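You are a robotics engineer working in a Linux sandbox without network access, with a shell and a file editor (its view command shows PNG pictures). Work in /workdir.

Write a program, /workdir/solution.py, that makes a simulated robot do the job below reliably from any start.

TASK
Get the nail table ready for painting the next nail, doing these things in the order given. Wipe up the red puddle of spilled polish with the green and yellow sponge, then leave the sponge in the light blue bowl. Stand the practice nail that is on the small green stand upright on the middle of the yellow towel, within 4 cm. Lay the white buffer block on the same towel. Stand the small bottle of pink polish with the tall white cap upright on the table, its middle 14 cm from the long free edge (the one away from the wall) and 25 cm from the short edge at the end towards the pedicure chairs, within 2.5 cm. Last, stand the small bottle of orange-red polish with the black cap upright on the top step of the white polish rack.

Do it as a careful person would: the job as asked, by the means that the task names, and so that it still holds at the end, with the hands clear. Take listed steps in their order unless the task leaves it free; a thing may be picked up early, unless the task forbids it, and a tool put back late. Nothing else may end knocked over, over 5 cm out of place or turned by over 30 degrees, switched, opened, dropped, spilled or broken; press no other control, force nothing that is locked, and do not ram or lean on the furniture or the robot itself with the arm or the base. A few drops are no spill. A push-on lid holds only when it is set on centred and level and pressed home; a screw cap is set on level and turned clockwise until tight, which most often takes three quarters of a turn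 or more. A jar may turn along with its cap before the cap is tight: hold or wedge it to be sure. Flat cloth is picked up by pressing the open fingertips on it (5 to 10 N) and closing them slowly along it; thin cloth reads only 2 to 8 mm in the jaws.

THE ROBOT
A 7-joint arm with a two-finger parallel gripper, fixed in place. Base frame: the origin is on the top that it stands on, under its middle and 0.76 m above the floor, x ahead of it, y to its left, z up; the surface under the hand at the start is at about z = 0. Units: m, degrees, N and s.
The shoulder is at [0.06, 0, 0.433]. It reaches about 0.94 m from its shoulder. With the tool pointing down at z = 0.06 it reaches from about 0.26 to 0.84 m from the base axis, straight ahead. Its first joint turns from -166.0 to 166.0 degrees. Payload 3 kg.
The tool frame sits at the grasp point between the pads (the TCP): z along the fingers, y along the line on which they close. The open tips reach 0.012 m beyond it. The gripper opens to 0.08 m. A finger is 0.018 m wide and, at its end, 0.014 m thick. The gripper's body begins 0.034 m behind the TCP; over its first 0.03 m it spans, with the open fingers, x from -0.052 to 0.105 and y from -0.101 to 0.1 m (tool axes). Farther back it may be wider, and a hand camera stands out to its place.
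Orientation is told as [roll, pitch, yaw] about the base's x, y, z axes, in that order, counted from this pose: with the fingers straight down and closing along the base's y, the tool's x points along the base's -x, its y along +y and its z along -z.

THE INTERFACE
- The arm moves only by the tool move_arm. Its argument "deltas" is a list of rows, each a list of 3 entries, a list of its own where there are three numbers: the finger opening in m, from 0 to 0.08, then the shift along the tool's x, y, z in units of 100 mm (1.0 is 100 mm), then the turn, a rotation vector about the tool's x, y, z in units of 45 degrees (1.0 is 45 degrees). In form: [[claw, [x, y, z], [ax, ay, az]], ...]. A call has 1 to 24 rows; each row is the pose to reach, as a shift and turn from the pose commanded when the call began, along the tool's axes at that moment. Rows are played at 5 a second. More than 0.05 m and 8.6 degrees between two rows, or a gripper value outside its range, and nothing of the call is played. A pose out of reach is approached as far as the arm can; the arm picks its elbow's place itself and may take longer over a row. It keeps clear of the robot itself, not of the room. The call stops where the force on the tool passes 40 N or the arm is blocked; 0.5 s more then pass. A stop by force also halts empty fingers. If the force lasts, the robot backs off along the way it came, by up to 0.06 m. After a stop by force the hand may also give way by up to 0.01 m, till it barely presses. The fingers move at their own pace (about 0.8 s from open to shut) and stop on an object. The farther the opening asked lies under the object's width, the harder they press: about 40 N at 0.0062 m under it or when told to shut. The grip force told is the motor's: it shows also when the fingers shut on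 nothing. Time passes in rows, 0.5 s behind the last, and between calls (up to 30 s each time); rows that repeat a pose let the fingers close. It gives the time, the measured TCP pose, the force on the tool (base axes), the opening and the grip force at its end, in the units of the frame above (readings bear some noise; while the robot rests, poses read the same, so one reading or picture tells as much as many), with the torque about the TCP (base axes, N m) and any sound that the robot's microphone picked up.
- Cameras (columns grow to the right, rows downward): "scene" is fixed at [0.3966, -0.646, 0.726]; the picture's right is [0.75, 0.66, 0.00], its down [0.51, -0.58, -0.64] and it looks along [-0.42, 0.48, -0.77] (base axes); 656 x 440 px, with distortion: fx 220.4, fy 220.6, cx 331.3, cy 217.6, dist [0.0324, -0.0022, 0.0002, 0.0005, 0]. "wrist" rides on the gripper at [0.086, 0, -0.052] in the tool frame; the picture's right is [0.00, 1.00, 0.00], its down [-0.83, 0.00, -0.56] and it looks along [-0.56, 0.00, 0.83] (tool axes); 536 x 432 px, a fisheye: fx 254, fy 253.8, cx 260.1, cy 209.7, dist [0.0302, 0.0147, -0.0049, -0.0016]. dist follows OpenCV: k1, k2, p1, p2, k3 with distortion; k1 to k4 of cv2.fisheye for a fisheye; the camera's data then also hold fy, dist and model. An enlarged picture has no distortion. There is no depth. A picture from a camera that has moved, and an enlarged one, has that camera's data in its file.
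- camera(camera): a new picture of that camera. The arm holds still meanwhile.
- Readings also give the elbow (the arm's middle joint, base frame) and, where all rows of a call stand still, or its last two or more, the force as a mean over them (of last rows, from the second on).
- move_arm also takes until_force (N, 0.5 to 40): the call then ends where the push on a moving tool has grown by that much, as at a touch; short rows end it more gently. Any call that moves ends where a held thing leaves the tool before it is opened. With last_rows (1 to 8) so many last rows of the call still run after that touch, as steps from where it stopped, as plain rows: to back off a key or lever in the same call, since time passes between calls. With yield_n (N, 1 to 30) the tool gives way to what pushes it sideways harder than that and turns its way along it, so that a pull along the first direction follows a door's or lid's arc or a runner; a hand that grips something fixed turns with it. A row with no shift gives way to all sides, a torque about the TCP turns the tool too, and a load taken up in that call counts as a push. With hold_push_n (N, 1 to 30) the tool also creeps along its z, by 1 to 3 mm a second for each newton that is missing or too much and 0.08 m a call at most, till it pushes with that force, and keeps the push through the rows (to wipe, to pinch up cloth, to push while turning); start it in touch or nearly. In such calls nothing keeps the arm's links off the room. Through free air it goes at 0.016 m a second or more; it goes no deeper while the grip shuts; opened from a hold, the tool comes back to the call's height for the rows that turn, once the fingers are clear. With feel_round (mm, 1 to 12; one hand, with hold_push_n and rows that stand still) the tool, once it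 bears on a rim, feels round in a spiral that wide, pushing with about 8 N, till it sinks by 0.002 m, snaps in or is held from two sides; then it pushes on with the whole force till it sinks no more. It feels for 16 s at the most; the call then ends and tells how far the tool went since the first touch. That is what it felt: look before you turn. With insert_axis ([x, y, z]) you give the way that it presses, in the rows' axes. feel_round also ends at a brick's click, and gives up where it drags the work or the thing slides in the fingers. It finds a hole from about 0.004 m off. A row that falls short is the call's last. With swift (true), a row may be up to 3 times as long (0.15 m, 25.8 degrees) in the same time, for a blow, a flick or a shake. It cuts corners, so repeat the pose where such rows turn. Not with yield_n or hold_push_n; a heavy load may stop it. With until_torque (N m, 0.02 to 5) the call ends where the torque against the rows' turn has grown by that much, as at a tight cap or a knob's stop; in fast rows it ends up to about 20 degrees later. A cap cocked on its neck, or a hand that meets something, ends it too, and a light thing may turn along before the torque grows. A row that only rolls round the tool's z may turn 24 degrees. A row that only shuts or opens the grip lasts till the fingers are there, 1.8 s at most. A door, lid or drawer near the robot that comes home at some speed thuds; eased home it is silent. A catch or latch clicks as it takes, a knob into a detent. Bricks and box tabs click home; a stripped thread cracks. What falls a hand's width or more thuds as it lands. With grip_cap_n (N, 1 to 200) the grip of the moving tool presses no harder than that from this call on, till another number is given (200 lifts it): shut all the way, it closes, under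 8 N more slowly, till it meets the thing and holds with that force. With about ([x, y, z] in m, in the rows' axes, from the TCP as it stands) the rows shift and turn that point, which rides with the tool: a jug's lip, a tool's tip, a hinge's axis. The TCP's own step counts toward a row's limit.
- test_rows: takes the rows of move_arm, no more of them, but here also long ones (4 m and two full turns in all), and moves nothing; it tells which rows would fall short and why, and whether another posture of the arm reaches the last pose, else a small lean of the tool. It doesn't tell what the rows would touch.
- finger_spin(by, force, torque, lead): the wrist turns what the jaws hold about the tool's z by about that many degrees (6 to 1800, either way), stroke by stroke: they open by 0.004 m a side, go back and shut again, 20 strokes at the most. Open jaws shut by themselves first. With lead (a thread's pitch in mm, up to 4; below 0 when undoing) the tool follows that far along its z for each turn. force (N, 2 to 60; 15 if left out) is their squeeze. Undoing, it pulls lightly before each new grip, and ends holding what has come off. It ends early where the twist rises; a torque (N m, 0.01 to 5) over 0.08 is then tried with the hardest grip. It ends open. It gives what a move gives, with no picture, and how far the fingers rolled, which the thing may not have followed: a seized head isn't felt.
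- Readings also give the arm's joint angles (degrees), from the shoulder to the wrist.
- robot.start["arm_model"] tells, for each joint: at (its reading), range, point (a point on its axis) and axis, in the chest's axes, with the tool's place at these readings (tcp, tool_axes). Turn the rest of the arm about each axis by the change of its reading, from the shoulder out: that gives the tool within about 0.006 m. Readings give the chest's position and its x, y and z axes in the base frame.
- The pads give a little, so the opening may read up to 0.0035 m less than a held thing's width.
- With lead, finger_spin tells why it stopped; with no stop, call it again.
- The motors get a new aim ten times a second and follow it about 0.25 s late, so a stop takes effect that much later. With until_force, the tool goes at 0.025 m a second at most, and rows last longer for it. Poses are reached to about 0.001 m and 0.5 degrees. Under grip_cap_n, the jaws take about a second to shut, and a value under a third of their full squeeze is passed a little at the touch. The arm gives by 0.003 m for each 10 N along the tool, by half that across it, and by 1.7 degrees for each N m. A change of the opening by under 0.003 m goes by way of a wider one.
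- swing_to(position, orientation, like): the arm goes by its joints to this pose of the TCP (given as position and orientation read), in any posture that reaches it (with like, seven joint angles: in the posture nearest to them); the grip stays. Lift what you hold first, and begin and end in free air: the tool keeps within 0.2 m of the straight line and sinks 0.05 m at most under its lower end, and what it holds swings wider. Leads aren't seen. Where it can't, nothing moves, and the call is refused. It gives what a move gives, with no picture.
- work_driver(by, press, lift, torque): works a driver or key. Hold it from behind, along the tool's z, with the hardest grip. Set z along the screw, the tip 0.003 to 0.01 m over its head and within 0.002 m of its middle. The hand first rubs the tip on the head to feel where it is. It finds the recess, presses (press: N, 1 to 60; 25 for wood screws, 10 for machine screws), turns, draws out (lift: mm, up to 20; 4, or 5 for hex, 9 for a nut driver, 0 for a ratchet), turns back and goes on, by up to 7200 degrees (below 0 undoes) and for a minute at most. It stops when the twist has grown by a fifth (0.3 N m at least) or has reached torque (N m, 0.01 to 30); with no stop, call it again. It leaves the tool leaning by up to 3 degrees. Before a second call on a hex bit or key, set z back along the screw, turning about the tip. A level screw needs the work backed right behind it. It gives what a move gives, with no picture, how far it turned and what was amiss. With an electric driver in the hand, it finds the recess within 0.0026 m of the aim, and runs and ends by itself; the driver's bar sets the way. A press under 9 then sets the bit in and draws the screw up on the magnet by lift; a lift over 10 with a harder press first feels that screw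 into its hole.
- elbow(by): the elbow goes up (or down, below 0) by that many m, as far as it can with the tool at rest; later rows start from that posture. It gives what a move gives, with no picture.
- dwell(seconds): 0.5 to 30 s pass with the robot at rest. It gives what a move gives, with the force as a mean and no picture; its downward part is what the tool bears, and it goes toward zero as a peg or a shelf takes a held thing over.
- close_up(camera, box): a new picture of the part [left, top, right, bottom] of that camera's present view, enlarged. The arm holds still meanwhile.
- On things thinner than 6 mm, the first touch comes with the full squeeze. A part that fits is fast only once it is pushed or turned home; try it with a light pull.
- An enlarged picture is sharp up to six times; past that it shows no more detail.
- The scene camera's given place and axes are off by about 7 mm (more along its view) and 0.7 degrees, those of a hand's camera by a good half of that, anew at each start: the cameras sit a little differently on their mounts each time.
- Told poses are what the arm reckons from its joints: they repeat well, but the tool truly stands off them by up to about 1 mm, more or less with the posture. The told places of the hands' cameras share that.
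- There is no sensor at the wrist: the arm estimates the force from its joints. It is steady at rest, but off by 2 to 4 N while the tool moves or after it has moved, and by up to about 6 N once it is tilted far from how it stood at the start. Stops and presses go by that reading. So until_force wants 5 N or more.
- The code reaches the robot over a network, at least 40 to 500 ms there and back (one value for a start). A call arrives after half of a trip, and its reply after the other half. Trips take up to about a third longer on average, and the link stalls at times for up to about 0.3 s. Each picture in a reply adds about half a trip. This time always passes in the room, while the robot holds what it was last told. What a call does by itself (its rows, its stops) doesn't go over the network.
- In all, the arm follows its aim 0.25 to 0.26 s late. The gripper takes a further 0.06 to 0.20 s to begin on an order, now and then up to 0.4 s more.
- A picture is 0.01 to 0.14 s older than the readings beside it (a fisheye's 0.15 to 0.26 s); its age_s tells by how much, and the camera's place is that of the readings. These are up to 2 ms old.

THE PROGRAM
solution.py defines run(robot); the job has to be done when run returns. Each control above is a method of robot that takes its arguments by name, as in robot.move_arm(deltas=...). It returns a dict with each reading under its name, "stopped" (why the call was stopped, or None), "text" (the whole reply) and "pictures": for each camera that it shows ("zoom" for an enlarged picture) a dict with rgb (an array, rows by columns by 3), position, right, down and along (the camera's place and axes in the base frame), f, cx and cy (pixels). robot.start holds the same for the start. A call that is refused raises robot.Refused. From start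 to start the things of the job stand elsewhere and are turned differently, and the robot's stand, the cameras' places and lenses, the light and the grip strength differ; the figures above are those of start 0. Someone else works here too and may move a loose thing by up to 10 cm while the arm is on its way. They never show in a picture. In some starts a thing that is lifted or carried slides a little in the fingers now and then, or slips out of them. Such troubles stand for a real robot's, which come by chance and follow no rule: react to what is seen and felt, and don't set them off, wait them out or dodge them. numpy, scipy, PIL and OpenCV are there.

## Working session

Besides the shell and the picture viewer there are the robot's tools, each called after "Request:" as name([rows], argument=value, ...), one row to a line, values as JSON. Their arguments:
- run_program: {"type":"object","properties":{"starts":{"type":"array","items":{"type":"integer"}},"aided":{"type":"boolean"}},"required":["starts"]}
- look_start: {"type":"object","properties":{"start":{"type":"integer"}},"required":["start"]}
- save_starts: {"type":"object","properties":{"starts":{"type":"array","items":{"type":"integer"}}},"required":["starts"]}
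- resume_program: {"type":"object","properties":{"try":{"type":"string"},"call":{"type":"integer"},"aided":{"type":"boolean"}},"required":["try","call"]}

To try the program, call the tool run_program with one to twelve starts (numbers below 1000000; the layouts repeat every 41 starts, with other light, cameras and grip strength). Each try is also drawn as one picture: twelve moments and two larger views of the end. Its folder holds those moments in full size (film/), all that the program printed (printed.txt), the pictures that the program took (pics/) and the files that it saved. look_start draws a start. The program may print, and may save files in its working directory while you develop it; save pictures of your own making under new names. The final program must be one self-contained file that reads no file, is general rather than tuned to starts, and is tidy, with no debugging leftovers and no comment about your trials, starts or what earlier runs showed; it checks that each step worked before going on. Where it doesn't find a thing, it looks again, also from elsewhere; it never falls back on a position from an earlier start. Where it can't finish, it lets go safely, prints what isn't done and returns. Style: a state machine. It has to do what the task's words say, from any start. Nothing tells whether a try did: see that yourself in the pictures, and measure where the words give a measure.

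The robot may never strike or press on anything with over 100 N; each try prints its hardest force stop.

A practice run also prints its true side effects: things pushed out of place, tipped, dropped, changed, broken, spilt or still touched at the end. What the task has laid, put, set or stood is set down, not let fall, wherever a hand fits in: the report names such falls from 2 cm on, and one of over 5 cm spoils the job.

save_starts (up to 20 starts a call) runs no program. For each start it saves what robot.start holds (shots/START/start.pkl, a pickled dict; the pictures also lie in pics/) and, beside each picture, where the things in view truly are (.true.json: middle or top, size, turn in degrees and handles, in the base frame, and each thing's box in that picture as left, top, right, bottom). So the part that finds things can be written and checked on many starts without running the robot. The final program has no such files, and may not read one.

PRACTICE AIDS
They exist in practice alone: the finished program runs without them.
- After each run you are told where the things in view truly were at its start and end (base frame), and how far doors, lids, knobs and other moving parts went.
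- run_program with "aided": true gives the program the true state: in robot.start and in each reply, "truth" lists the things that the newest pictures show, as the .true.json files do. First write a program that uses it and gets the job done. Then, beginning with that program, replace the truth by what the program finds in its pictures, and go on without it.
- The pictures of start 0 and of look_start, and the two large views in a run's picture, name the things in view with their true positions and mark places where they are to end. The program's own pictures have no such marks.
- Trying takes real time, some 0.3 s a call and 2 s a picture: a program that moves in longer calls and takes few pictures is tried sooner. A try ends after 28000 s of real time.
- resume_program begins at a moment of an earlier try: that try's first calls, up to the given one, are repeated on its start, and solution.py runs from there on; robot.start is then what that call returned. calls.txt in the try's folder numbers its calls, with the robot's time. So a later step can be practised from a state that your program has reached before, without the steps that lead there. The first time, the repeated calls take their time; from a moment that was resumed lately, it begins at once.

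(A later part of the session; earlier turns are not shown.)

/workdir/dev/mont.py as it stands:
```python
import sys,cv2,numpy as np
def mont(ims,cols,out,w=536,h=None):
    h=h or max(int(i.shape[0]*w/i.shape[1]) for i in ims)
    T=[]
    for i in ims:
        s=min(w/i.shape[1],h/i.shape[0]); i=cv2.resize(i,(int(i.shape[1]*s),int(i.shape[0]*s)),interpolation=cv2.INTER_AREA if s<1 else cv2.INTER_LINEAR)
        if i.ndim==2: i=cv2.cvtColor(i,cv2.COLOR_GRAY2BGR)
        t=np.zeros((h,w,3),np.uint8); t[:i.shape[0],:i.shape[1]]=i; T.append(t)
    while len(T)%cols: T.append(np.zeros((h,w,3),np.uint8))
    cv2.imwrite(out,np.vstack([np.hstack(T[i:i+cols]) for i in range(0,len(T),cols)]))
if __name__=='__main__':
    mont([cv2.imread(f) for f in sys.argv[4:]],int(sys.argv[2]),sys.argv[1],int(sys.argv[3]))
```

```bash
cd /workdir; sed -n 1,420p src/g_job.py
```

```text
# ----------------------------------------------------------------------------------------------------- the job

PINK_PLACE = (0.14, -0.25, 0.0)         # in the table's frame
STROKE = 0.035                          # of the sponge, to each side
REGRIP = 45.0                           # the cost of setting a thing down on the way to take it anew
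DRAG = 25.0                             # the cost of sliding a flat thing into the open first
SETBACKS = 8                            # allowed for each chore
MOST_STEPS = 120

# Where the hand looks from: x, y and z in the table's frame, and yaw to it and tilt in degrees.
LOOKOUTS = ((0.38, -1.02, 0.36, -90, 5), (0.42, -1.18, 0.33, 30, 5), (0.47, -0.98, 0.33, 90, 0),
            (0.50, -0.75, 0.31, 180, 0), (0.30, -0.42, 0.40, 90, 12), (0.26, -0.26, 0.33, 20, 0),
            (0.50, -0.52, 0.31, -40, 0), (0.56, -0.72, 0.27, 0, 8))


@dataclass(frozen=True)
class Chore:
    """A thing to be moved, and how it is held."""
    thing: Thing
    words: str
    base: Thing                         # what it goes on or in, or None for the table
    size: tuple                         # length and width of the part between the fingers
    gaps: tuple                         # least and most that the fingers read when they hold it
    force: float
    height: float                       # of the grip above its foot
    offsets: tuple = (0.0,)             # of the grip along the thing
    skews: tuple = (0,)                 # by which the closing fingers may turn it, in degrees
    may_slide: bool = False

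    def grips(self):
        """The tool's possible poses in the thing's frame, and a cost for each."""
        tilts = np.radians([-45, *range(-110, 111, 10)])
        offset, tilt = (grid.ravel() for grid in np.meshgrid(self.offsets, tilts))
        height = np.maximum(self.height, 0.0015 + 0.012 * np.cos(tilt) + 0.009 * abs(np.sin(tilt)))
        grips = Pose(np.c_[offset, 0 * offset, height], tool_axes(0.0, tilt))
        room = box_distance(grips.apply(HAND_POINTS), *self.thing.box).min(1)
        only_lying = meets_table(grips, OPEN)
        usable = (room > 0.004) & (~only_lying | (self.thing.fallen is not None))
        return grips[usable], ((tilt / 0.35) ** 2 + (offset / 0.015) ** 2 + REGRIP * only_lying)[usable]

    def pushes(self, direction):
        """The same for the shut fingertips that slide it this way: behind it, or on its top where it won't tip."""
        half, height = self.thing.size[:2] / 2, self.thing.size[2]
        back = (half / (abs(direction) + 1e-9)).min()
        spots = [(*-(back + play) * direction, height - 0.012, 8 + 200 * back) for play in (0.008, 0.014)]
        across = max(half[1] - 0.02, 0.0)
        for x, y in itertools.product((-0.03, -0.015, 0.0, 0.015), {-across, 0.0, across}):
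            lever = ((half - [x, y]) / (height * abs(direction) + 1e-9)).min()
            if lever > 1.3:
                spots.append((*np.where(direction < 0, -1, 1) * [x, y], height, (x / 0.02) ** 2 + 6 / lever))
        index, yaw, tilt = (grid.ravel() for grid in np.meshgrid(range(len(spots)), YAWS[::2],
                                                                 np.radians([-35, -25, -12, 12, 25, 35])))
        spots, axes = np.array(spots)[index], tool_axes(yaw, tilt)
        lowest_edges = axes @ np.c_[-0.009 * np.sign(tilt), 0 * tilt, 0 * tilt + 0.012][..., None]
        pushes = Pose(spots[:, :3] - lowest_edges[..., 0], axes)
        usable = spots[:, 2] == height
        usable[~usable] = box_distance(pushes[~usable].apply(hand_points(0.0)), *self.thing.box).min(1) > 0.001
        return pushes[usable], ((tilt / 0.4) ** 2 + spots[:, 3])[usable]

    def opening(self, skew=0.0, play=0.02):
        length, width = self.size
        sine, cosine = abs(np.sin(skew)), np.cos(skew)
        return min(OPEN, play + min((width + 0.018 * sine) / cosine, length * sine + width * cosine))


CHORES = (Chore(SPONGE, 'leave the sponge in the bowl', BOWL, (0.092, 0.06), (0.028, 0.064), 10, 0.025,
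                (-0.03, -0.02, -0.01, 0.0, 0.01, 0.02, 0.03), may_slide=True),
          Chore(NAIL, 'stand the practice nail on the middle of the towel', TOWEL, (0.023, 0.016), (0.008, 0.03), 15,
                0.024, skews=(0, 20, -20, 40, -40, 60, -60, 75, -75, 90)),
          Chore(BUFFER, 'lay the buffer block on the towel', TOWEL, (0.09, 0.025), (0.02, 0.029), 20, 0.016,
                (-0.03, -0.015, 0.0, 0.015, 0.03), (0, 20, -20, 35, -35), may_slide=True),
          Chore(PINK, 'stand the pink polish at its place', None, (0.022, 0.022), (0.014, 0.025), 20, 0.058),
          Chore(CORAL, "stand the orange-red polish on the rack's top step", RACK, (0.022, 0.022), (0.014, 0.025), 20,
                0.058))


@dataclass
class Approach:
    """A way to take a thing, or to slide it by a shift."""
    cost: float
    goal: Pose
    opening: float
    hold: Pose = None                   # the tool's pose in the thing's frame
    must_regrip: bool = False
    shift: np.ndarray = None


class State(Enum):
    """Each state but the last is a method of Job, which gives the next state."""
    SURVEY = auto()
    SEARCH = auto()
    REACH = auto()
    DRAG = auto()
    GRIP = auto()
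    PUT_ASIDE = auto()
    WIPE = auto()
    CHECK_WIPE = auto()
    CARRY = auto()
    SET_DOWN = auto()
    CHECK_PLACE = auto()
    REVIEW = auto()
    RECOVER = auto()
    GIVE_UP = auto()
    WITHDRAW = auto()
    DONE = auto()


class Job:
    def __init__(self, robot):
        self.arm, self.linkage = Arm(robot), Linkage(robot.start)
        self.troubles = Trouble, robot.Refused, ValueError      # the last: a picture or map has nothing to work on
        picture = robot.start['pictures']['wrist']
        self.lens = Lens(picture)
        self.eye = self.arm.pose.local(picture['position'])
        self.scene = self.planner = None
        self.chores = list(CHORES)          # still to do
        self.spill = None                   # the chart's cells that are still red
        self.wipes = 0
        self.held = None                    # the tool's pose in the frame of the thing that it holds
        self.approach = None
        self.goal, self.opening = None, OPEN    # where the hand is to go down to, and how wide it is open there
        self.setbacks = self.drags = 0

    @property
    def chore(self):
        return self.chores[0]

    @property
    def load(self):
        return None if self.held is None else self.chore.thing

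    @property
    def must_wipe(self):
        return self.spill is None or self.spill.any()

    def run(self):
        state = State.SURVEY
        for step in itertools.count():
            if state is State.DONE:
                break
            if step == MOST_STEPS:
                state = State.GIVE_UP
            try:
                state = getattr(self, state.name.lower())()
            except self.troubles as trouble:
                print(f'{state.name}: {trouble}')
                self.setbacks += 1
                if state in (State.GIVE_UP, State.WITHDRAW):
                    state = State.DONE
                else:
                    state = State.RECOVER if self.setbacks <= SETBACKS else State.GIVE_UP
        undone = ['wipe up the puddle'] * bool(self.must_wipe) + [chore.words for chore in self.chores]
        print('Not done: ' + '; '.join(undone) + '.' if undone else 'The table is ready.')

    # ---- looking and moving

    def look(self):
        tool = self.arm.pose
        screens = [(tool, box) for box in finger_boxes(self.arm.gap) + HAND_BOXES[:3]]
        screens += [(BASE, box) for box in STAND_BOXES]
        if self.held is not None:
            low, high = self.chore.thing.box
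            screens.append((tool @ self.held.inverse(), (low - 0.003, high + 0.003)))
        return View(self.arm.picture(), self.lens, screens)

    def is_holding(self):
        arm = self.arm
        return arm.claw == 0 and within(arm.gap, *self.chore.gaps) and 'left the tool' not in arm.stopped

    def check_hold(self):
        if self.held is not None and not self.is_holding():
            raise Trouble(f'the {self.chore.thing.name} has left the fingers')

    def shun(self, goal, why):
        """Gives up a way of the hand, and makes later plans keep off its goal."""
        self.planner.shunned.append(goal)
        raise Trouble(why)

    def travel(self, goal):
        arm, points = self.arm, hand_points(self.arm.gap)
        if self.held is not None:
            points = np.vstack([points, self.held.local(self.chore.thing.bulk)])
        for trim in TRIMS:
            self.scene.furnish(self.load, trim)
            stops = self.planner.path(arm.pose, arm.joints, goal, points, self.held is not None)
            if stops:
                break
        else:
            self.shun(goal, 'there is no free way')
        for pose, angles in stops:
            arrived = arm.swing(pose, angles)
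            self.check_hold()
            if not arrived:
                self.shun(goal, f'the hand did not get there ({arm.stopped})')

    def back_off(self, distance=HOVER):
        self.arm.move_to(backed_off(self.arm.pose, distance), 0.02)

    def choose(self, site, grips, grip_costs=0.0):
        """The best stance at a site, and the grip that goes with it."""
        for trim in TRIMS:
            self.scene.furnish(self.load, trim)
            costs = self.planner.site_costs(site, grips, self.arm.pose) + grip_costs
            if costs.min() < BLOCKED:
                stance, grip = np.unravel_index(costs.argmin(), costs.shape)
                return site.stances[stance], grips[grip]
        raise Trouble('the hand has no room there, or cannot reach it')

    def bring_to(self, site):
        """Brings the held thing over the best of a site's stances, which it gives."""
        stance, _ = self.choose(site, self.held[None])
        self.goal, self.opening = stance @ self.held, site.gap
        self.travel(backed_off(self.goal, HOVER))
        return stance

    def look_at(self, point, others=(), distance=0.28):
        """Takes a view of a point from where nothing hides it, away from the other views."""
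        axes = tool_axes(0.0, np.radians([-20, 0, 20, 40]))
        aim = unit(np.array([-0.3 if self.held is None else -0.05, 0.0, 1.0]))
        grips = Pose(-axes @ (self.eye + distance * aim), axes)
        stances = level_pose(*point, YAWS[::2])
        self.scene.furnish(self.load)
        eyes = (stances[:, None] @ grips).apply(self.eye[None])
        sight_lines = point + np.linspace(0.35, 0.6, 8)[:, None] * (eyes - point)
        costs = 20.0 * (self.scene.room.clearance_at(sight_lines) < 0.008)
        for view in others:
            costs += 15 * np.exp(-np.linalg.norm(eyes[..., 0, :] - view.camera.p, axis=-1) / 0.1)
        stance, grip = self.choose(Site(stances, self.arm.gap, NO_POINTS), grips, costs + [1, 0, 0.5, 2])
        self.travel(stance @ grip)
        return self.look()

    def look_all_round(self):
        """Takes a view from each lookout, drawn into the arm's easy reach."""
        views = []
        for x, y, z, yaw, tilt in LOOKOUTS:
            tool = self.scene.table @ Pose(np.array([x, y, z]), tool_axes(np.radians(yaw), np.radians(tilt)))
            self.travel(from_station(to_station(tool).clip([-2, 0.33, 0, -3.3, -1], [2, 0.62, 1, 1.7, 1])))
            views.append(self.look())
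        return views

    def look_for(self, thing, radius, distance=0.28):
        """Takes views from two or more sides till a thing is found near its last place. Tells whether it is."""
        last, views = self.scene.poses[thing], []
        last = last if last.is_upright else self.scene.at_rest(last)
        for _ in range(4):
            views.append(self.look_at(last.p, views, distance))
            if len(views) > 1 and self.scene.locate(thing, views, last, radius, may_have_fallen=True):
                return True
        return False

    def feel_way(self, way, step, force):
        """Follows a way down till a touch stops the hand. Tells whether it got to the end without one."""
        got_through = self.arm.follow(way, step, until_force=force)
        self.check_hold()
        if 'something outside' in self.arm.stopped:
            self.shun(self.goal, self.arm.stopped)
        return got_through

    def feel_down_to(self, goal, step, force):
        """Moves to a goal till a touch stops the hand twice at one place; the force reading also jumps by itself."""
        for attempt in range(4):
            before = self.arm.pose
            if self.feel_way(straight(before, goal, step), step, force):
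                return
            if attempt and before.distance_to(self.arm.pose) < 0.003:
                return

    def touch_down(self):
        """Lowers the hand to the goal, and on till what it holds is felt to rest."""
        arm, goal = self.arm, self.goal
        above, below = goal.shifted(0.012 * UP), goal.shifted(-0.012 * UP)
        if arm.move_to(backed_off(goal, 0.036), 0.02):
            self.feel_way(stack([straight(arm.pose, above), straight(above, below, 0.002)]), 0.004, 5)
            if arm.pose.p[2] > goal.p[2] + 0.003:
                self.feel_way(straight(arm.pose, below, 0.003), 0.003, 5)
        self.check_hold()
        if arm.pose.p[2] > goal.p[2] + (0.028 if arm.stopped else 0.003):
            self.shun(goal, f'the hand did not get down ({arm.stopped})')

    def comes_along(self, points):
        """Lifts the hand a little. Tells whether the thing round these points is seen to rise with it."""
        down, before = self.arm.pose, self.look()
        self.back_off(0.014)
        after = self.look()
        sights = (before, points), (after, points), (after, points + self.arm.pose.p - down.p)
        in_sight = np.all([view.sample(view.valid, at) for view, at in sights], axis=0)
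        was, stayed, rose = (view.sample(view.mask(self.chore.thing.main_colour), at[in_sight]) for view, at in sights)
        return (rose != was).sum() < min((stayed != was).sum(), was.sum())

    def let_go(self):
        """Opens the fingers and lifts them a little at first: a thing that is seen to cling is set down again."""
        arm, thing = self.arm, self.chore.thing
        if thing is SPONGE:
            arm.move_to(arm.pose.shifted(0.006 * UP))       # lets it spring back
        pose = arm.pose @ self.held.inverse()
        self.scene.poses[thing] = self.scene.at_rest(pose) if pose.is_upright else pose
        arm.set_fingers(self.opening)
        down, (low, high) = arm.pose, thing.box
        around = down.apply(self.held.local(box_surface(low - 0.004, high + 0.004, 0.002)))
        self.held = None
        for _ in range(5):
            if not self.comes_along(around):
                break
            arm.move_to(down.shifted(-0.003 * UP), 0.004, until_force=5)
        arm.move_to(backed_off(down, HOVER), 0.02)

    # ---- where things go

    def wipe_site(self):
        cells = self.scene.chart.points[self.spill]
        stances = level_pose(*(cells.min(0) + cells.max(0)) / 2, YAWS)
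        breadth = np.ptp(stances.inverse().apply(cells)[..., 1], axis=1)
        sweep = list(itertools.product((-STROKE, STROKE), (-0.014, 0.014), (0.0,)))
        return Site(stances, 0.05, SPONGE.bulk, sweep, 100 * breadth)

    def place_site(self):
        chore, poses = self.chore, self.scene.poses
        gap, load = min(chore.gaps[1] + 0.012, 0.072), chore.thing.bulk
        if chore.thing is SPONGE:
            return Site(poses[BOWL] @ level_pose(0, 0, BOWL_SEAT, YAWS), gap, NO_POINTS)
        if chore.thing is NAIL:
            short, yaw = (grid.ravel() for grid in np.meshgrid([0.0, 0.012, 0.022, 0.03], YAWS))
            spots = poses[TOWEL].p[:2] + short[:, None] * unit(SHOULDER - poses[TOWEL].p[:2])
            return Site(level_pose(*spots.T, TOWEL_TOP, yaw), gap, load, preference=(short / 0.01) ** 2)
        if chore.thing is BUFFER:
            x, y, yaw = (grid.ravel() for grid in np.meshgrid(*[[-0.07, 0.0, 0.07]] * 2, YAWS[::3]))
            stances = level_pose(x, y, TOWEL_TOP, yaw)[np.hypot(x, y) > 0]
            return Site(poses[TOWEL] @ stances, gap, load,
                        preference=60 * abs(stances.apply(load)[..., :2]).max((1, 2)).clip(0.09))
        if chore.thing is PINK:
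            return Site(self.scene.table @ level_pose(*PINK_PLACE, YAWS), gap, load)
        along = np.mean(self.scene.slot)
        return Site(poses[RACK] @ level_pose(0, along, TOP_STEP, YAWS), gap, load[load[:, 2] > 0.02])

    def spare_site(self):
        """Bare places on the table with room all round, near the hand."""
        scene, chart = self.scene, self.scene.chart
        scene.furnish(self.chore.thing)
        towel = chart.footprint(scene.poses[TOWEL].apply(TOWEL.points))
        covered = chart.grown(towel | self.spill | scene.litter, 0.065)
        spots = chart.points[::6, ::6][~covered[::6, ::6]]
        radius = np.linalg.norm(spots[:, :2] - SHOULDER, axis=1)
        spots = spots[is_on_table(scene.table, spots, 0.08) & within(radius, 0.28, 0.7)]
        costs = (2 * crowding(scene.room.clearance_at(spots[:, None] + [[0, 0, 0], [0, 0, 0.08]]), 0.08)
                 + 15 * np.linalg.norm(spots - self.arm.pose.p, axis=1))
        best = np.repeat(costs.argsort()[:40], 12)
        stances = level_pose(*spots[best].T, np.resize(YAWS[::3], len(best)))
        site = Site(stances, self.chore.opening(), self.chore.thing.bulk, preference=costs[best])
        return self.lying_site(site) if meets_table(self.held, OPEN) else site

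    def lying_site(self, site):
        """For a fallen bottle that the present grip cannot stand up: it is laid so that another grip can."""
        grips, costs = self.chore.grips()
        lying = replace(site, stances=(site.stances[:, None] @ ON_SIDE @ level_pose(0, 0, 0, YAWS[::18])).flat(),
                        preference=np.repeat(site.preference, 2))
        righting = self.planner.site_costs(lying, grips[costs < REGRIP], self.arm.pose)
        return replace(lying, preference=np.repeat(righting.reshape(len(site.stances), -1).min(1), 2))

    def is_in_place(self, chore, slack=0.0):
        thing, pose = chore.thing, self.scene.poses[chore.thing]
        base = self.scene.table if chore.base is None else self.scene.poses[chore.base]
        x, y, z = base.local(pose.p)
        if not pose.is_upright:
            return False
        if thing is BUFFER:
            return abs(base.local(pose.apply(thing.points))[:, :2]).max() < 0.132 + slack
        if thing is PINK:
            return np.hypot(x - PINK_PLACE[0], y - PINK_PLACE[1]) < 0.012 + slack
        if thing is CORAL:
            return abs(x) < 0.014 + slack and abs(y) < 0.145 and z > TOP_STEP / 2
        return np.hypot(x, y) < (0.025 if thing is SPONGE else 0.035) + slack

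    # ---- how things are taken

    def plan_approach(self):
        """Chooses a grip that suits the place where the thing is and, if it can be, those where it goes."""
        thing = self.chore.thing
        grips, costs = self.chore.grips()
        sites = [self.place_site()] + ([self.wipe_site()] if self.must_wipe else [])
        for trim in TRIMS:
            self.scene.furnish(thing, trim)
            onward = np.sum([self.planner.site_costs(site, grips, self.arm.pose).min(0) for site in sites], axis=0)
            if onward.min() < BLOCKED:
                break
        else:
            raise Trouble(f'the hand has no room where the {thing.name} goes')
        costs = costs + np.minimum(onward - onward.min(), REGRIP)
        for play, trim in [(0.02, 0.0)] + [(0.011, trim) for trim in TRIMS]:
            self.scene.furnish(thing, trim)
            options = list(self.ways_to_grip(grips, costs, onward > onward.min() + REGRIP, play))
            if self.chore.may_slide and self.drags < 4 and min(option.cost for option in options) > DRAG:
                options += self.ways_to_drag(grips, costs)
            best = min(options, key=lambda option: option.cost)
            if best.cost < BLOCKED:
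                return best
        raise Trouble(f'the hand has no room to take the {thing.name}')

    def grip_sites(self, stances, grips, play):
        """For each skew of the fingers: the site, and the cost of each stance (rows) with each grip (columns)."""
        for skew in np.radians(self.chore.skews):
            site = Site(stances, self.chore.opening(skew, play), self.chore.thing.bulk, skew=skew)
            yield site, self.planner.site_costs(site, grips, self.arm.pose) + 8 * min(abs(skew), 0.7)

    def ways_to_grip(self, grips, grip_costs, must_regrip, play):
        thing = self.chore.thing
        pose = self.scene.poses[thing]
        if pose.is_upright:
            stances = pose @ level_pose(0, 0, 0, YAWS if thing.is_round else YAWS[::18])
        else:
            stances = pose.shifted(0.003 * UP) @ level_pose(0, 0, 0, YAWS[::18])
        for site, costs in self.grip_sites(stances, grips, play):
            costs += grip_costs
            stance, grip = np.unravel_index(costs.argmin(), costs.shape)
            yield Approach(costs.min(), site.tools(grips)[stance, grip], site.gap, grips[grip], must_regrip[grip])

    def ways_to_drag(self, grips, grip_costs):
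        """Straight slides over bare table to the places where the thing is easiest to take."""
        scene, thing, now = self.scene, self.chore.thing, self.arm.pose
```

```bash
cd /workdir; sed -n 420,654p src/g_job.py; sed -n 128,152p src/c_table.py; grep -n "reddish" -B3 -A3 src/a_head.py src/b_view.py; grep -n "class Chart" -A45 src/*.py | cut -c1-170; grep -n "def share_seen" -A12 src/*.py; cat dev/build.sh
```

```text
        scene, thing, now = self.scene, self.chore.thing, self.arm.pose
        pose = scene.poses[thing]
        shifts = np.vstack([turn('z', pose.yaw + YAWS) @ [way, 0, 0] for way in (0.035, 0.06, 0.09, 0.13, 0.18)])
        slides = [stack([pose.shifted(share * shift) for shift in shifts]) for share in np.linspace(0, 1, 13)]
        room = np.array([scene.room.clearance(slide, thing.bulk) for slide in slides])
        litter = np.array([scene.litter[scene.chart.cells(slide.apply(thing.bulk))].sum(1) for slide in slides])
        free = (room.min(0) >= min(room[0, 0], 0.008)) & (room[-1] >= 0.008)
        free &= is_on_table(scene.table, pose.p + shifts, 0.06)
        if pose.p[2] > 0 or not free.any():
            return
        shifts, ends = shifts[free], (slides[-1][free][:, None] @ level_pose(0, 0, 0, YAWS[::18])).flat()
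        costs = np.min([costs for _, costs in self.grip_sites(ends, grips, 0.02)], axis=0) + grip_costs
        costs = costs.reshape(len(shifts), -1).min(1) + 30 * np.linalg.norm(shifts, axis=1) + DRAG
        costs += 60 * (litter.max(0) > litter[0])[free]
        least = BLOCKED
        for cost, shift in zip(np.sort(costs), shifts[costs.argsort()]):
            if cost + 10 > least:
                return
            pushes, efforts = self.chore.pushes(unit(shift @ pose.R)[:2])
            if len(pushes):
                sweep = [share * shift @ pose.R - 0.005 * UP for share in (0, 0.25, 0.5, 0.75, 1)]
                efforts += self.planner.site_costs(Site(pose[None], 0.0, NO_POINTS, sweep), pushes, now)[0]
                least = min(least, cost + efforts.min())
                yield Approach(cost + efforts.min(), pose @ pushes[efforts.argmin()], 0.0, shift=shift)

    def aim(self):
        """Looks at the thing under the hand and sets the goal true on it. Tells whether it is about where it was."""
        thing, view = self.chore.thing, self.look()
        before = self.scene.poses[thing]
        self.scene.notice_moves(view, but=thing)
        is_hidden = view.sample(view.valid, before.apply(thing.points)).mean() < 0.3
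        if not (is_hidden or self.scene.locate(thing, [view], before)):
            raise Trouble(f'the {thing.name} is not seen under the hand')
        after = self.scene.poses[thing]
        self.goal = after @ before.inverse() @ self.goal
        return np.linalg.norm(after.apply(thing.points) - before.apply(thing.points), axis=1).max() < 0.008

    # ---- the states

    def survey(self):
        """Finds the table, calibrates the camera, finds the things and maps the rest."""
        arm, views = self.arm, []
        azimuth, radius, _, twist, tilt = to_station(arm.pose)
        arm.move_to(from_station([azimuth, min(radius, 0.38), 0.38, twist, tilt]), 0.04)
        for azimuth in (65, 5, -55):
            lookout = from_station([[np.radians(azimuth), 0.27, 0.42, 0.0, np.radians(22)]])
            arm.swing(lookout[0], self.linkage.solve(lookout)[0][0])
            views.append(self.look())
        self.lens.find_tint(views)
        self.lens.calibrate(views)
        self.settle(guess_table(views))
        for _ in range(2):
            views += self.look_all_round()
            self.lens.calibrate(views)
            self.settle(fit_table(views, self.scene.table))
            missing = [thing.name for thing in THINGS if not self.scene.locate(thing, views)]
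            if not missing:
                break
        else:
            raise Trouble('not found: ' + ', '.join(missing))
        self.scene.slot = find_slot(views, self.scene.poses[RACK])
        self.spill = self.scene.puddle = find_puddle(views, self.scene.chart)
        self.scene.map_clutter(views)
        return State.REACH

    def settle(self, table):
        self.scene = Scene(table)
        self.planner = Planner(self.linkage, self.scene.room)

    def search(self):
        """Looks for the chore's thing: round where it was last, then all over the table."""
        thing = self.chore.thing
        if self.look_for(thing, 0.25) or self.scene.locate(thing, self.look_all_round(), may_have_fallen=True):
            return State.REACH
        raise Trouble(f'the {thing.name} is not found')

    def reach(self):
        """Brings the hand down over the thing, and looks twice on the way whether it is still there."""
        for _ in range(4):
            self.approach = self.plan_approach()
            self.goal, self.opening = self.approach.goal, self.approach.opening
            self.travel(backed_off(self.goal, HOVER))
            if self.aim():
                self.arm.claw = self.opening
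                self.arm.move_to(backed_off(self.goal, 0.042), 0.02)
                if self.aim():
                    return State.GRIP if self.approach.shift is None else State.DRAG
                self.back_off(0.04)
        raise Trouble(f'the {self.chore.thing.name} is seen at a new place each time')

    def drag(self):
        """Sets the fingertips on or behind the thing and slides it to where the hand has room to take it."""
        arm, thing, shift = self.arm, self.chore.thing, self.approach.shift
        self.drags += 1
        self.feel_down_to(self.goal.shifted(-0.004 * UP), 0.004, 5)
        if arm.pose.distance_to(self.goal) > 0.007:
            self.shun(self.goal, f'the hand did not get down ({arm.stopped})')
        pressed = arm.pose.shifted(-0.001 * UP)
        arm.follow(straight(pressed, pressed.shifted(shift)), 0.01, until_force=15)
        self.scene.poses[thing] = self.scene.poses[thing].shifted((arm.pose.p - self.goal.p) * [1, 1, 0])
        self.back_off()
        arm.set_fingers(self.chore.opening())
        return State.REACH if self.scene.locate(thing, [self.look()], self.scene.poses[thing]) else State.SEARCH

    def grip(self):
        arm = self.arm
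        self.feel_down_to(self.goal, 0.005, 7)
        if arm.pose.distance_to(self.goal) > 0.004:
            self.shun(self.goal, f'the hand did not get down ({arm.stopped})')
        arm.set_fingers(0.0, grip_cap_n=self.chore.force)
        if not self.is_holding():
            raise Trouble(f'the fingers read {arm.gap:.3f} m on the {self.chore.thing.name}')
        self.held = self.approach.hold
        self.back_off()
        self.check_hold()
        return State.PUT_ASIDE if self.approach.must_regrip else State.WIPE if self.must_wipe else State.CARRY

    def put_aside(self):
        """Sets the thing down where the hand can take it in any way."""
        self.bring_to(self.spare_site())
        self.touch_down()
        self.let_go()
        return State.REACH

    def wipe(self):
        """Rubs the sponge to and fro over what is red, in lanes."""
        stance = self.bring_to(self.wipe_site())
        across = stance.local(self.scene.chart.points[self.spill])[:, 1]
        side = np.clip(np.ptp(across) / 2 - 0.018, 0.004, 0.02)
        self.touch_down()
        middle = self.arm.pose.shifted(-0.003 * UP)
        shifts = [(0.0, 0.0, 0.0)]
        for lane in (0.0, side, -side):
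            shifts += [(along * STROKE / 2, lane, 0.0) for along in (1, 2, 1, 0, -1, -2, -1, 0) * 2]
        shifts = (np.array(shifts + [(0.0, 0.0, 0.0)]) + np.r_[0, across.min() + np.ptp(across) / 2, 0]) @ stance.R.T
        rubbed = self.arm.play(stack([middle.shifted(shift) for shift in shifts]))
        self.check_hold()
        if not rubbed:
            self.shun(self.goal, f'the wiping was stopped ({self.arm.stopped})')
        self.wipes += 1
        self.back_off()
        return State.CHECK_WIPE

    def check_wipe(self):
        chart, puddle = self.scene.chart, self.scene.puddle
        views = []
        while len(views) < 3:
            views.append(self.look_at(chart.points[puddle].mean(0), views, 0.24))
            if np.any([view.sample(view.valid, chart.points[puddle]) for view in views], 0).mean() > 0.98:
                break
        red = (share_seen(views, ('reddish',), chart.points) > 0.5) & chart.grown(puddle, 0.008)
        is_clean = red.sum() < 0.04 * puddle.sum()
        if not is_clean and self.wipes < 4:
            self.spill = red
            return State.WIPE
        if red.sum() > 0.15 * puddle.sum():
            raise Trouble('the puddle does not come off')
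        self.spill = np.zeros_like(red)
        return State.CARRY

    def carry(self):
        """Brings the thing over its place and looks whether what it goes on is still there."""
        base = self.chore.base
        for _ in range(3):
            self.bring_to(self.place_site())
            if base is None or self.is_unmoved(base):
                return State.SET_DOWN
            if not self.look_for(base, 0.14, 0.35):
                raise Trouble(f'the {base.name} is not found')
        raise Trouble(f'the {base.name} is seen at a new place each time')

    def is_unmoved(self, thing):
        """Looks at a thing that is partly in sight."""
        pose, views = self.scene.poses[thing], [self.look()]
        seen = refine(thing, pose, views)
        before, after = agreement(thing, pose, views), agreement(thing, seen, views)
        return after > 0.5 and (after - before < 0.08 or seen.distance_to(pose) < 0.008)

    def set_down(self):
        self.touch_down()
        self.let_go()
        return State.CHECK_PLACE

    def check_place(self):
        thing = self.chore.thing
        is_seen = self.scene.locate(thing, [self.look()], self.scene.poses[thing], 0.05)
        if not (is_seen and self.is_in_place(self.chore) or self.look_for(thing, 0.1) and self.is_in_place(self.chore)):
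            raise Trouble(f'the {thing.name} is not at its place')
        self.chores.pop(0)
        self.setbacks = self.drags = 0
        return State.REACH if self.chores else State.REVIEW

    def review(self):
        """Looks at all that was set down. From a thing that has left its place on, the chores are done anew."""
        for index, chore in reversed(list(enumerate(CHORES[:-1]))):
            if not (self.look_for(chore.thing, 0.14) and self.is_in_place(chore, 0.005)):
                self.chores = list(CHORES[index:])
        return State.SEARCH if self.chores else State.WITHDRAW

    def recover(self):
        """Gets the hand clear, and goes on with the thing in it or looks for the thing."""
        if self.spill is None:
            return State.SURVEY
        if self.held is not None and not self.is_holding():
            self.scene.poses[self.chore.thing] = self.scene.at_rest(self.arm.pose @ self.held.inverse())
            self.held = None
        if self.held is None:
            self.arm.set_fingers(max(self.opening, self.arm.gap))
        self.back_off(np.clip(0.16 - self.arm.pose.p[2], 0.01, HOVER))
        if self.held is None:
            return State.SEARCH if self.chores else State.REVIEW
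        if self.approach.must_regrip or self.setbacks % 3 == 0:
            return State.PUT_ASIDE
        return State.WIPE if self.must_wipe else State.CARRY

    def give_up(self):
        """Sets a held thing down: on bare table if the hand gets there, else where it is."""
        if self.held is not None and self.is_holding():
            try:
                self.put_aside()
            except self.troubles:
                self.arm.move_to(self.arm.pose.shifted((0.015 - self.arm.pose.p[2]) * UP), 0.005, until_force=5)
                self.let_go()
        self.held = None
        return State.WITHDRAW

    def withdraw(self):
        if self.scene is not None:
            azimuth, _, _, twist, _ = to_station(self.arm.pose)
            self.travel(from_station([azimuth, 0.38, 0.32, np.clip(twist, -3.0, 1.4), 0.0]))
        return State.DONE


def run(robot):
    Job(robot).run()
def patches_touching(cover, region):
    labels, _ = ndimage.label(cover)
    return cover & np.isin(labels, labels[region])


def find_puddle(views, chart):
    """The cells of the largest flat red patch on the table."""
    labels, _ = ndimage.label((share_seen(views, ('red',), chart.points) > 0.6) & chart.on_table)
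    areas = np.bincount(labels.ravel(), minlength=2)[1:] * chart.CELL ** 2
    if areas.max() < 0.0008:
        raise Trouble('the puddle is not in sight')
    return labels == 1 + areas.argmax()


def find_slot(views, rack):
    """From where to where along the rack its top step is free."""
    along = np.arange(-0.16, 0.161, 0.004)
    above_step = np.stack(np.meshgrid(along, [-0.008, 0.0, 0.008], TOP_STEP + np.arange(0.008, 0.07, 0.008),
                                      indexing='ij'), -1)[..., [1, 0, 2]]
    clear = share_seen(views, ('white', 'wall', 'table'), rack.apply(above_step)).mean((1, 2))
    labels, _ = ndimage.label(clear > 0.75 * clear.max())
    free = along[labels == 1 + np.bincount(labels)[1:].argmax()]
    if np.ptp(free) < 0.05:
        raise Trouble("no free place is in sight on the rack's top step")
    return free[0], free[-1]
src/b_view.py-17-    'pink': lambda a, b, v: (a > 0.24) & within(b, -0.2, 0.03),
src/b_view.py-18-    'orange': lambda a, b, v: within(a, 0.28, 0.8) & (b > 0.38 * a) & (v > -1.3),
src/b_view.py-19-    'red': lambda a, b, v: (a > 0.5) & within(b, 0.1 * a, 0.55 * a),
src/b_view.py:20:    'reddish': lambda a, b, v: a > 0.14,
src/b_view.py-21-    'black': lambda a, b, v: (abs(a) < 0.2) & (v < -0.85),
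src/b_view.py-22-}
src/b_view.py-23-
--
src/b_view.py-250-    spread = np.zeros((2, 2))
src/b_view.py-251-    for view in views:
src/b_view.py-252-        ground = (view.ground(foot[2] + NAIL.size[2]) - foot)[..., :2]
src/b_view.py:253:        for points in (ground[patch] for patch in view.blobs('reddish', 20)):
src/b_view.py-254-            if np.linalg.norm(points.mean(0)) < 0.008 and np.linalg.norm(points, axis=1).max() < 0.024:
src/b_view.py-255-                spread += len(points) * np.cov(points.T)
src/b_view.py-256-    return np.arctan2(2 * spread[0, 1], spread[0, 0] - spread[1, 1]) / 2 if spread.any() else otherwise
src/c_table.py:69:class Chart:
src/c_table.py-70-    """A grid of cells over the table, for maps of what lies and stands on it."""
src/c_table.py-71-    CELL = 0.004
src/c_table.py-72-    TALLEST = 0.24          # taken for the height of what no view shows
src/c_table.py-73-
src/c_table.py-74-    def __init__(self, table):
src/c_table.py-75-        self.table = table
src/c_table.py-76-        self.frame = table @ level_pose(-0.3, -TABLE_LENGTH - 0.1)
src/c_table.py-77-        self.points = self.frame.apply(level_grid(np.arange(0, TABLE_DEPTH + 0.31, self.CELL),
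src/c_table.py-78-                                                  np.arange(0, TABLE_LENGTH + 0.2, self.CELL)))
src/c_table.py-79-        self.shape = self.points.shape[:2]
src/c_table.py-80-        self.on_table = is_on_table(table, self.points)
src/c_table.py-81-
src/c_table.py-82-    def cells(self, points):
src/c_table.py-83-        cells = np.rint(self.frame.local(points)[..., :2] / self.CELL).astype(np.int32)
src/c_table.py-84-        return cells[..., 0].clip(0, self.shape[0] - 1), cells[..., 1].clip(0, self.shape[1] - 1)
src/c_table.py-85-
src/c_table.py-86-    def grown(self, cover, margin):
src/c_table.py-87-        size = 2 * round(margin / self.CELL) + 1
src/c_table.py-88-        return cv2.dilate(cover.astype(np.uint8), cv2.getStructuringElement(cv2.MORPH_ELLIPSE, (size, size))) > 0
src/c_table.py-89-
src/c_table.py-90-    def footprint(self, points, margin=0.0):
src/c_table.py-91-        """The cells under the convex hull of some points."""
src/c_table.py-92-        hull = cv2.convexHull(np.rint(self.frame.local(points)[:, 1::-1] / self.CELL * 16).astype(np.int32))
src/c_table.py-93-        return self.grown(cv2.fillConvexPoly(np.zeros(self.shape, np.uint8), hull, 1, cv2.LINE_8, 4), margin)
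src/c_table.py-94-
src/c_table.py-95-    def background(self, view, flat):
src/c_table.py-96-        """The pixels that show the bare table, the wall, the floor or the flat things at these cells."""
src/c_table.py-97-        ground = view.ground()
src/c_table.py-98-        on_table, behind = is_on_table(self.table, ground, -0.01), self.table.local(ground)[..., 0] > TABLE_DEPTH
src/c_table.py-99-        clear = (on_table & view.mask('table') | behind & view.mask('wall')
src/c_table.py-100-                 | ~on_table & ~behind & view.mask('floor')
src/c_table.py-101-                 | flat[self.cells(ground)] & (view.mask('yellow') | view.mask('reddish')))
src/c_table.py-102-        return cv2.erode(clear.astype(np.uint8), np.ones((3, 3), np.uint8)) > 0
src/c_table.py-103-
src/c_table.py-104-    def carve(self, views, flat):
src/c_table.py-105-        """Heights of what stands on the table: each column ends where the views show a gap in it."""
src/c_table.py-106-        backgrounds = [self.background(view, flat) for view in views]
src/c_table.py-107-        heights = np.zeros(self.shape, np.float32)
src/c_table.py-108-        growing = is_on_table(self.table, self.points, 0.02) & ~self.footprint(box_corners(*PLATE), 0.012)
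src/c_table.py-109-        for z in np.arange(0.008, self.TALLEST, 0.008):
src/c_table.py-110-            points = self.points[growing] + z * UP
src/c_table.py-111-            empty = np.any([view.sample(clear, points) for view, clear in zip(views, backgrounds)], 0)
src/c_table.py-112-            heights[growing] = np.where(empty, heights[growing], z)
src/c_table.py-113-            growing &= heights > z - 0.02
src/c_table.py-114-        heights = cv2.morphologyEx(heights, cv2.MORPH_OPEN, np.ones((3, 3), np.uint8))
src/c_table.py:11:def share_seen(views, colours, points):
src/c_table.py-12-    """For each point, the share of the views with it in sight that show one of these colours there."""
src/c_table.py-13-    hits = sum(view.sample(np.any([view.mask(c) for c in colours], 0), points).astype(float) for view in views)
src/c_table.py-14-    return hits / np.maximum(sum(view.sample(view.valid, points).astype(float) for view in views), 1)
src/c_table.py-15-
src/c_table.py-16-
src/c_table.py-17-def guess_table(views):
src/c_table.py-18-    """The table's frame, roughly: where a top of its size covers most table and least floor, and meets the wall."""
src/c_table.py-19-    cell, half = 0.01, 150
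src/c_table.py-20-    ticks = cell * np.arange(-half, half + 1)
src/c_table.py-21-    top, floor, wall = (share_seen(views, colours, level_grid(ticks, ticks))
src/c_table.py-22-                        for colours in (('table', 'yellow'), ('floor',), ('wall',)))
src/c_table.py-23-    depth, length = round(TABLE_DEPTH / cell), round(TABLE_LENGTH / cell)
#!/bin/bash
# usage: build.sh [dbg]
cd /workdir; cat src/*.py > dev/sol.py
if [ "$1" = dbg ]; then cat dev/sol.py dev/rec.py > solution.py; elif [ "$1" = final ]; then cp dev/sol.py solution.py; fi
if [ "$1" = sab ]; then cat dev/sol.py dev/rec.py dev/sab.py | sed "s/SABLIST/[$2]/" > solution.py; fi
```

```bash
cd /workdir; sed -n 1,135p src/b_view.py; cat dev/replay.py; cat dev/rec.py; ls runs/033_start*/log.pkl | head -20
```

```text
# ---------------------------------------------------------------------------------------------------- pictures

def within(value, low, high):
    return (value > low) & (value < high)


# Colour classes by redness a, yellowness b and brightness v: logarithms, counted from the bare table top.
COLOURS = {
    'table': lambda a, b, v: within(a, -0.035, 0.045) & within(b, -0.045, 0.075) & (v > -1.0),
    'white': lambda a, b, v: within(a, -0.068, 0.02) & within(b, -0.165, -0.058) & (v > -0.85),
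    'wall': lambda a, b, v: within(a, -0.135, -0.072) & within(b, -0.25, -0.14) & (v > -0.9),
    'floor': lambda a, b, v: within(a, 0.11, 0.25) & within(b, 0.1, 0.32) & (v > -1.0),
    'yellow': lambda a, b, v: within(a, -0.02, 0.2) & (b > 0.17) & (b > 2 * a) & (v > -1.2),
    'green': lambda a, b, v: (a < -0.2) & within(b, -0.17, 0.25) & (v < -0.25),
    'blue': lambda a, b, v: within(a, -0.3, -0.115) & within(b, -0.32, -0.12) & (v > -0.8),
    'pink': lambda a, b, v: (a > 0.24) & within(b, -0.2, 0.03),
    'orange': lambda a, b, v: within(a, 0.28, 0.8) & (b > 0.38 * a) & (v > -1.3),
    'red': lambda a, b, v: (a > 0.5) & within(b, 0.1 * a, 0.55 * a),
    'reddish': lambda a, b, v: a > 0.14,
    'black': lambda a, b, v: (abs(a) < 0.2) & (v < -0.85),
}


def log_colours(rgb):
    r, g, b = np.log(cv2.GaussianBlur(rgb.astype(np.float32), (0, 0), 0.8) + 4).transpose(2, 0, 1)
    return r - g, (r + g) / 2 - b, (r + g + b) / 3


class Lens:
    """The hand camera: its fisheye, how it sits off its told place, and the table's tint as it shows it."""
    RIM = 1.08

    def __init__(self, picture):
        self.f = np.array([picture['f'], picture.get('fy', picture['f'])])
        self.centre = np.array([picture['cx'], picture['cy']])
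        self.dist = np.r_[picture['dist'][::-1], 1.0]
        self.shape = picture['rgb'].shape[:2]
        self.rays = self.to_rays(np.dstack(np.meshgrid(np.arange(self.shape[1]), np.arange(self.shape[0]))))
        self.error = np.zeros(6)
        self.tint = None

    def to_rays(self, pixels):
        flat = (pixels - self.centre) / self.f
        radius = np.linalg.norm(flat, axis=-1, keepdims=True) + 1e-9
        angle = radius
        for _ in range(6):
            angle = radius / np.polyval(self.dist, angle ** 2)
        return np.concatenate([flat / radius * np.sin(angle), np.cos(angle)], -1)

    def to_pixels(self, points):
        radius = np.hypot(points[..., 0], points[..., 1]) + 1e-9
        angle = np.minimum(np.arctan2(radius, points[..., 2]), 1.4)
        return points[..., :2] * (angle * np.polyval(self.dist, angle ** 2) / radius)[..., None] * self.f + self.centre

    def correction(self, error=None):
        error = self.error if error is None else error
        return Pose(error[:3], Rotation.from_rotvec(error[3:]).as_matrix())

    def calibrate(self, views):
        """Finds the mounting error that makes the views agree on where the table's paint spots are."""
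        spots = [view.spot_rays() for view in views]
        owner = np.repeat(np.arange(len(views)), [len(rays) for rays in spots])
        stiffness = np.repeat([0.004, 0.007], 3) ** -2.0

        def on_table(error):
            cameras = [view.told @ self.correction(error) for view in views]
            return np.vstack([meet_level(c.p, rays @ c.R.T, 0.0)[:, :2] for c, rays in zip(cameras, spots)])

        for spread in np.geomspace(0.012, 0.0015, 30):
            places = on_table(self.error)
            slopes = np.dstack([(on_table(self.error + step) - places) / 1e-4 for step in 1e-4 * np.eye(6)])
            pairs = cKDTree(places).query_pairs(3 * spread, output_type='ndarray')
            i, j = pairs[owner[pairs[:, 0]] != owner[pairs[:, 1]]].T
            gaps, slopes = places[i] - places[j], slopes[i] - slopes[j]
            weights = np.exp(-0.5 * (gaps ** 2).sum(1) / spread ** 2) / spread ** 2 / len(views)
            self.error = self.error - np.linalg.solve(
                np.einsum('n,nai,naj->ij', weights, slopes, slopes) + np.diag(stiffness),
                np.einsum('n,nai,na->i', weights, slopes, gaps) + stiffness * self.error)

    def find_tint(self, views):
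        """The table's tint is the commonest one among the bright things seen ahead of the robot."""
        tints = []
        for view in views:
            ground = view.ground()
            near = view.valid & (np.hypot(ground[..., 0], ground[..., 1]) < 0.55) & (ground[..., 0] > 0)
            near &= view.v > np.median(view.v[near]) - 0.3
            tints.append(np.c_[view.a[near], view.b[near]])
        tints = np.vstack(tints)
        counts, a, b = np.histogram2d(*tints.T, np.arange(-0.5, 0.7, 0.01))
        i, j = np.unravel_index(ndimage.gaussian_filter(counts, 1.5).argmax(), counts.shape)
        self.tint = np.median(tints[(abs(tints - [a[i], b[j]]) < 0.04).all(1)], axis=0)


def meet_level(origin, rays, height):
    """Where rays meet a level plane; those that don't point down end far away."""
    return origin + rays * ((height - origin[2]) / np.minimum(rays[..., 2:], -0.02))


class View:
    """One picture of the hand camera. Screens are the (frame, box) pairs that stand in the way, like the hand."""

    def __init__(self, picture, lens, screens):
        self.lens = lens
        axes = np.array([picture['right'], picture['down'], picture['along']]).T
        self.told = Pose(np.array(picture['position'], float), Rotation.from_matrix(axes).as_matrix())
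        self.green = np.ascontiguousarray(picture['rgb'][..., 1])
        self.a, self.b, self.v = log_colours(picture['rgb'])
        self.valid = (lens.rays[..., 2] > np.cos(Lens.RIM)) & ~self.hidden_by(screens)
        self.exposure = None
        self.masks = {}

    @property
    def camera(self):
        return self.told @ self.lens.correction()

    def hidden_by(self, screens):
        hidden = np.zeros(self.lens.rays[::2, ::2].shape[:2], bool)
        for frame, (low, high) in screens:
            camera = frame.inverse() @ self.camera
            rays = self.lens.rays[::2, ::2] @ camera.R.T + 1e-9
            near, far = (np.subtract(low, 0.003) - camera.p) / rays, (np.add(high, 0.003) - camera.p) / rays
            hidden |= np.minimum(near, far).max(-1).clip(0) < np.maximum(near, far).min(-1)
        return cv2.resize(hidden.astype(np.uint8), self.lens.shape[::-1], interpolation=cv2.INTER_NEAREST) > 0

    def project(self, points):
        return self.lens.to_pixels(self.camera.local(points))

    def ground(self, height=0.0):
        """For each pixel, where it meets the level plane at this height."""
        camera = self.camera
        return meet_level(camera.p, self.lens.rays @ camera.R.T, height)

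    def sample(self, image, points):
        """The image's values where these points show; zero outside the picture."""
"""replay(folder): runs the current source against the recorded replies; stops where the calls differ."""
import sys,pickle,os; sys.path.insert(0,'/workdir/dev')
exec(open('/workdir/dev/sol.py').read()+open('/workdir/dev/rec.py').read(),globals())
from mont import mont
time.sleep=lambda s:None
def records(folder):
    f=open(folder+'/rec.pkl','rb'); out=[]
    while True:
        try: out.append(pickle.load(f))
        except Exception: return out
class End(BaseException): pass
class Fake:
    class Refused(Exception): pass
    def __init__(s,recs,upto): s.recs=recs; s.start=recs[0][2]; s.i=0; s.upto=upto or len(recs)-1
    def __getattr__(s,name):
        def call(**kw):
            s.i+=1
            if s.i>s.upto or s.recs[s.i][0]!=name: raise End(f'call {s.i}: {name} vs {s.recs[min(s.i,len(s.recs)-1)][0]}')
            d=s.recs[s.i][2]
            if isinstance(d,str): raise s.Refused(d)
            return d
        return call
def replay(folder,upto=None):
    global _log
    _log=open('/workdir/dev/replay.txt','w'); job=Job(Rec(Fake(records(folder),upto),None))
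    job.seen=[]; look=job.look
    def l(): v=look(); v.n=job.arm.robot.n; v.rgb=job.arm.robot.r.recs[job.arm.robot.r.i][2]['pictures']['wrist']['rgb']; job.seen.append(v); return v
    job.look=l
    try: job.run()
    except End as e: print('end:',e)
    return job

def overlay(v,items=(),colours=()):
    im=v.rgb[...,::-1].copy(); im[~v.valid]=im[~v.valid]*.6
    for c,col in zip(colours,((255,0,255),(0,255,0),(255,128,0),(0,0,255))): im[v.mask(c)]=im[v.mask(c)]*.4+np.array(col)*.6
    for th,pose in items:
        for _,pts in th.parts: cv2.polylines(im,[cv2.convexHull(np.rint(v.project(pose.apply(pts))).astype(np.int32))],True,(0,0,0),1)
    cv2.putText(im,str(v.n),(5,20),0,.7,(0,255,255),2); return im


# ======== practice wrapper ========
import pickle, traceback, resource
np.set_printoptions(precision=4, suppress=True, linewidth=220)
TRUE = {'sponge': 'sponge', 'bowl': 'soak bowl', 'practice nail': 'practice nail on the green stand', 'buffer block': 'white buffer block', 'pink polish': 'pink polish', 'orange-red polish': 'coral polish', 'towel': 'yellow hand towel', 'polish rack': 'top step of the polish rack'}
_log = None; _truth = {}
def log(*a): print(*a, file=_log, flush=True)
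def fmt(t): s = to_station(t); return f'p={t.p.round(3)} az={np.degrees(s[0]):.0f} r={s[1]:.2f} tw={np.degrees(s[3]):.0f} tilt={np.degrees(s[4]):.0f}'
class Rec:
    def __init__(s, robot, f):
        s.r = robot; s.f = f; s.start = robot.start; s.Refused = robot.Refused; s.n = 0; s.shut = False; s.h = None; s.p = None; s.put('start', {}, robot.start)
    def put(s, name, kw, d):
        if s.f: pickle.dump((name, kw, d), s.f); s.f.flush()
        if 'deltas' in kw: s.shut = kw['deltas'][-1][0] == 0; s.h = s.h if s.shut else None
        if isinstance(d, dict): s.p = d.get('position', s.p)
        for t in d.get('truth', []) if isinstance(d, dict) else []:
            o = _truth.get(t['name']); c = lambda t: np.array(t.get('centre') or t.get('top'))
            if o and 'pictures' in d and np.linalg.norm(c(o) - c(t)) > 0.006 and 'cap' not in t['name'] and 'swab' not in t['name'] and not (s.shut and c(t)[2] > 0 and np.linalg.norm(c(t) - d.get('position', s.p)) < 0.06): log('      truth:', t['name'], c(o), '->', c(t), 'tilt', t.get('tilt'))
            _truth[t['name']] = t
            if s.shut and 'orientation' in d and t['name'] in TRUE.values() and t['name'] not in ('soak bowl', 'yellow hand towel') and np.linalg.norm(c(t) - d['position']) < 0.06:
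                tool = Pose(np.array(d['position']), Rotation.from_euler('xyz', d['orientation'], degrees=True).as_matrix() @ TOOL_DOWN)
                h = np.r_[1000 * tool.local(c(t)), t.get('tilt') or 0]
                if s.h is None or abs(h - s.h).max() > 2.5: log('      inhand', h.round(0)); s.h = h
    def __getattr__(s, name):
        def call(**kw):
            s.n += 1
            if s.n > 520: log('CALL CAP'); raise SystemExit
            try: d = getattr(s.r, name)(**kw)
            except s.Refused as e:
                s.put(name, kw, str(e)); log(f'   {s.n} {name} REFUSED', e); raise
            if 'position' in d:
                o = {k: v for k, v in kw.items() if k not in ('deltas', 'position', 'orientation', 'like')}
                log(f"   {s.n} {name[:5]} {len(kw.get('deltas', []))} t={d['time_s']:.0f} p={np.array(d['position'])} F={np.round(d['ft_force'], 1)} gap={d['finger_gap']:.4f} q={np.round(d['joint angles']).astype(int)} {o or ''} {d['stopped'] or ''}")
            else: log(f'   {s.n} {name}')
            s.put(name, kw, d)
            return d
        return call
def _wrap(cls, name, after):
    f = getattr(cls, name)
    def g(self, *a, **k):
        r = f(self, *a, **k); after(self, r, *a, **k); return r
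    setattr(cls, name, g)
_find = find
def find(thing, views, *a, **k):
    pose, sc = _find(thing, views, *a, **k); t = _truth.get(TRUE[thing.name])
    err = '' if t is None or pose is None else (1000 * (pose.p[:2] - (t.get('centre') or t['top'])[:2])).round(1)
    log(f'  find {thing.name} n={len(views)} score={sc:.2f}', None if pose is None else f'{pose.p.round(3)} yaw={np.degrees(pose.yaw):.0f} up={pose.R[2,2]:.2f}', 'err', err, '' if t is None or pose is None or 'yaw' not in t else f"tyaw={t['yaw']:.0f}")
    return pose, sc
for _s in State:
    if _s is not State.DONE:
        def _mk(f, n):
            def g(self):
                log(f'{n} [{self.chores[0].thing.name if self.chores else ""}] cpu={time.process_time():.0f}')
                try: return f(self)
                except Exception as e: log('!!!', repr(e)); raise
            return g
        setattr(Job, _s.name.lower(), _mk(getattr(Job, _s.name.lower()), _s.name))
_wrap(Job, 'plan_approach', lambda s, r: log('  plan', fmt(r.goal), f'cost={r.cost:.0f}', 'hold', r.hold and r.hold.p, 'open', round(r.opening, 3), 'REGRIP' * int(r.must_regrip), '' if r.shift is None else f'DRAG {r.shift}', 'clear', s.scene.room.clearance(r.goal[None], hand_points(r.opening))))
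_wrap(Job, 'choose', lambda s, r, site, *a: log('  chosen', fmt(r[0] @ r[1]), 'clear', s.scene.room.clearance((r[0] @ r[1])[None], hand_points(site.gap))))
_wrap(Planner, 'path', lambda s, r, a, q, b, pts, ld: r and log(f'  path n={len(r)} top={max(x[0].p[2] for x in r):.2f} cost={s.way_cost(np.vstack([q] + [x[1] for x in r]), pts, ld):.1f}'))
_wrap(Job, 'comes_along', lambda s, r, p: r and log('  CLINGS', s.chore.thing.name))
_wrap(Lens, 'calibrate', lambda s, r, v: log('  cal', (s.error * 1000).round(1)))
def run(robot, record=True):
    global _log
    _log = open('log.txt' if record else '/workdir/dev/replay.txt', 'w')
    job = Job(Rec(robot, open('rec.pkl', 'wb') if record else None))
    try: job.run()
    except (Exception, SystemExit): log(traceback.format_exc()); print('CRASH')
    log('END cpu', time.process_time(), 'mem', resource.getrusage(0).ru_maxrss >> 10)
    return jobls: cannot access 'runs/033_start*/log.pkl': No such file or directory
```

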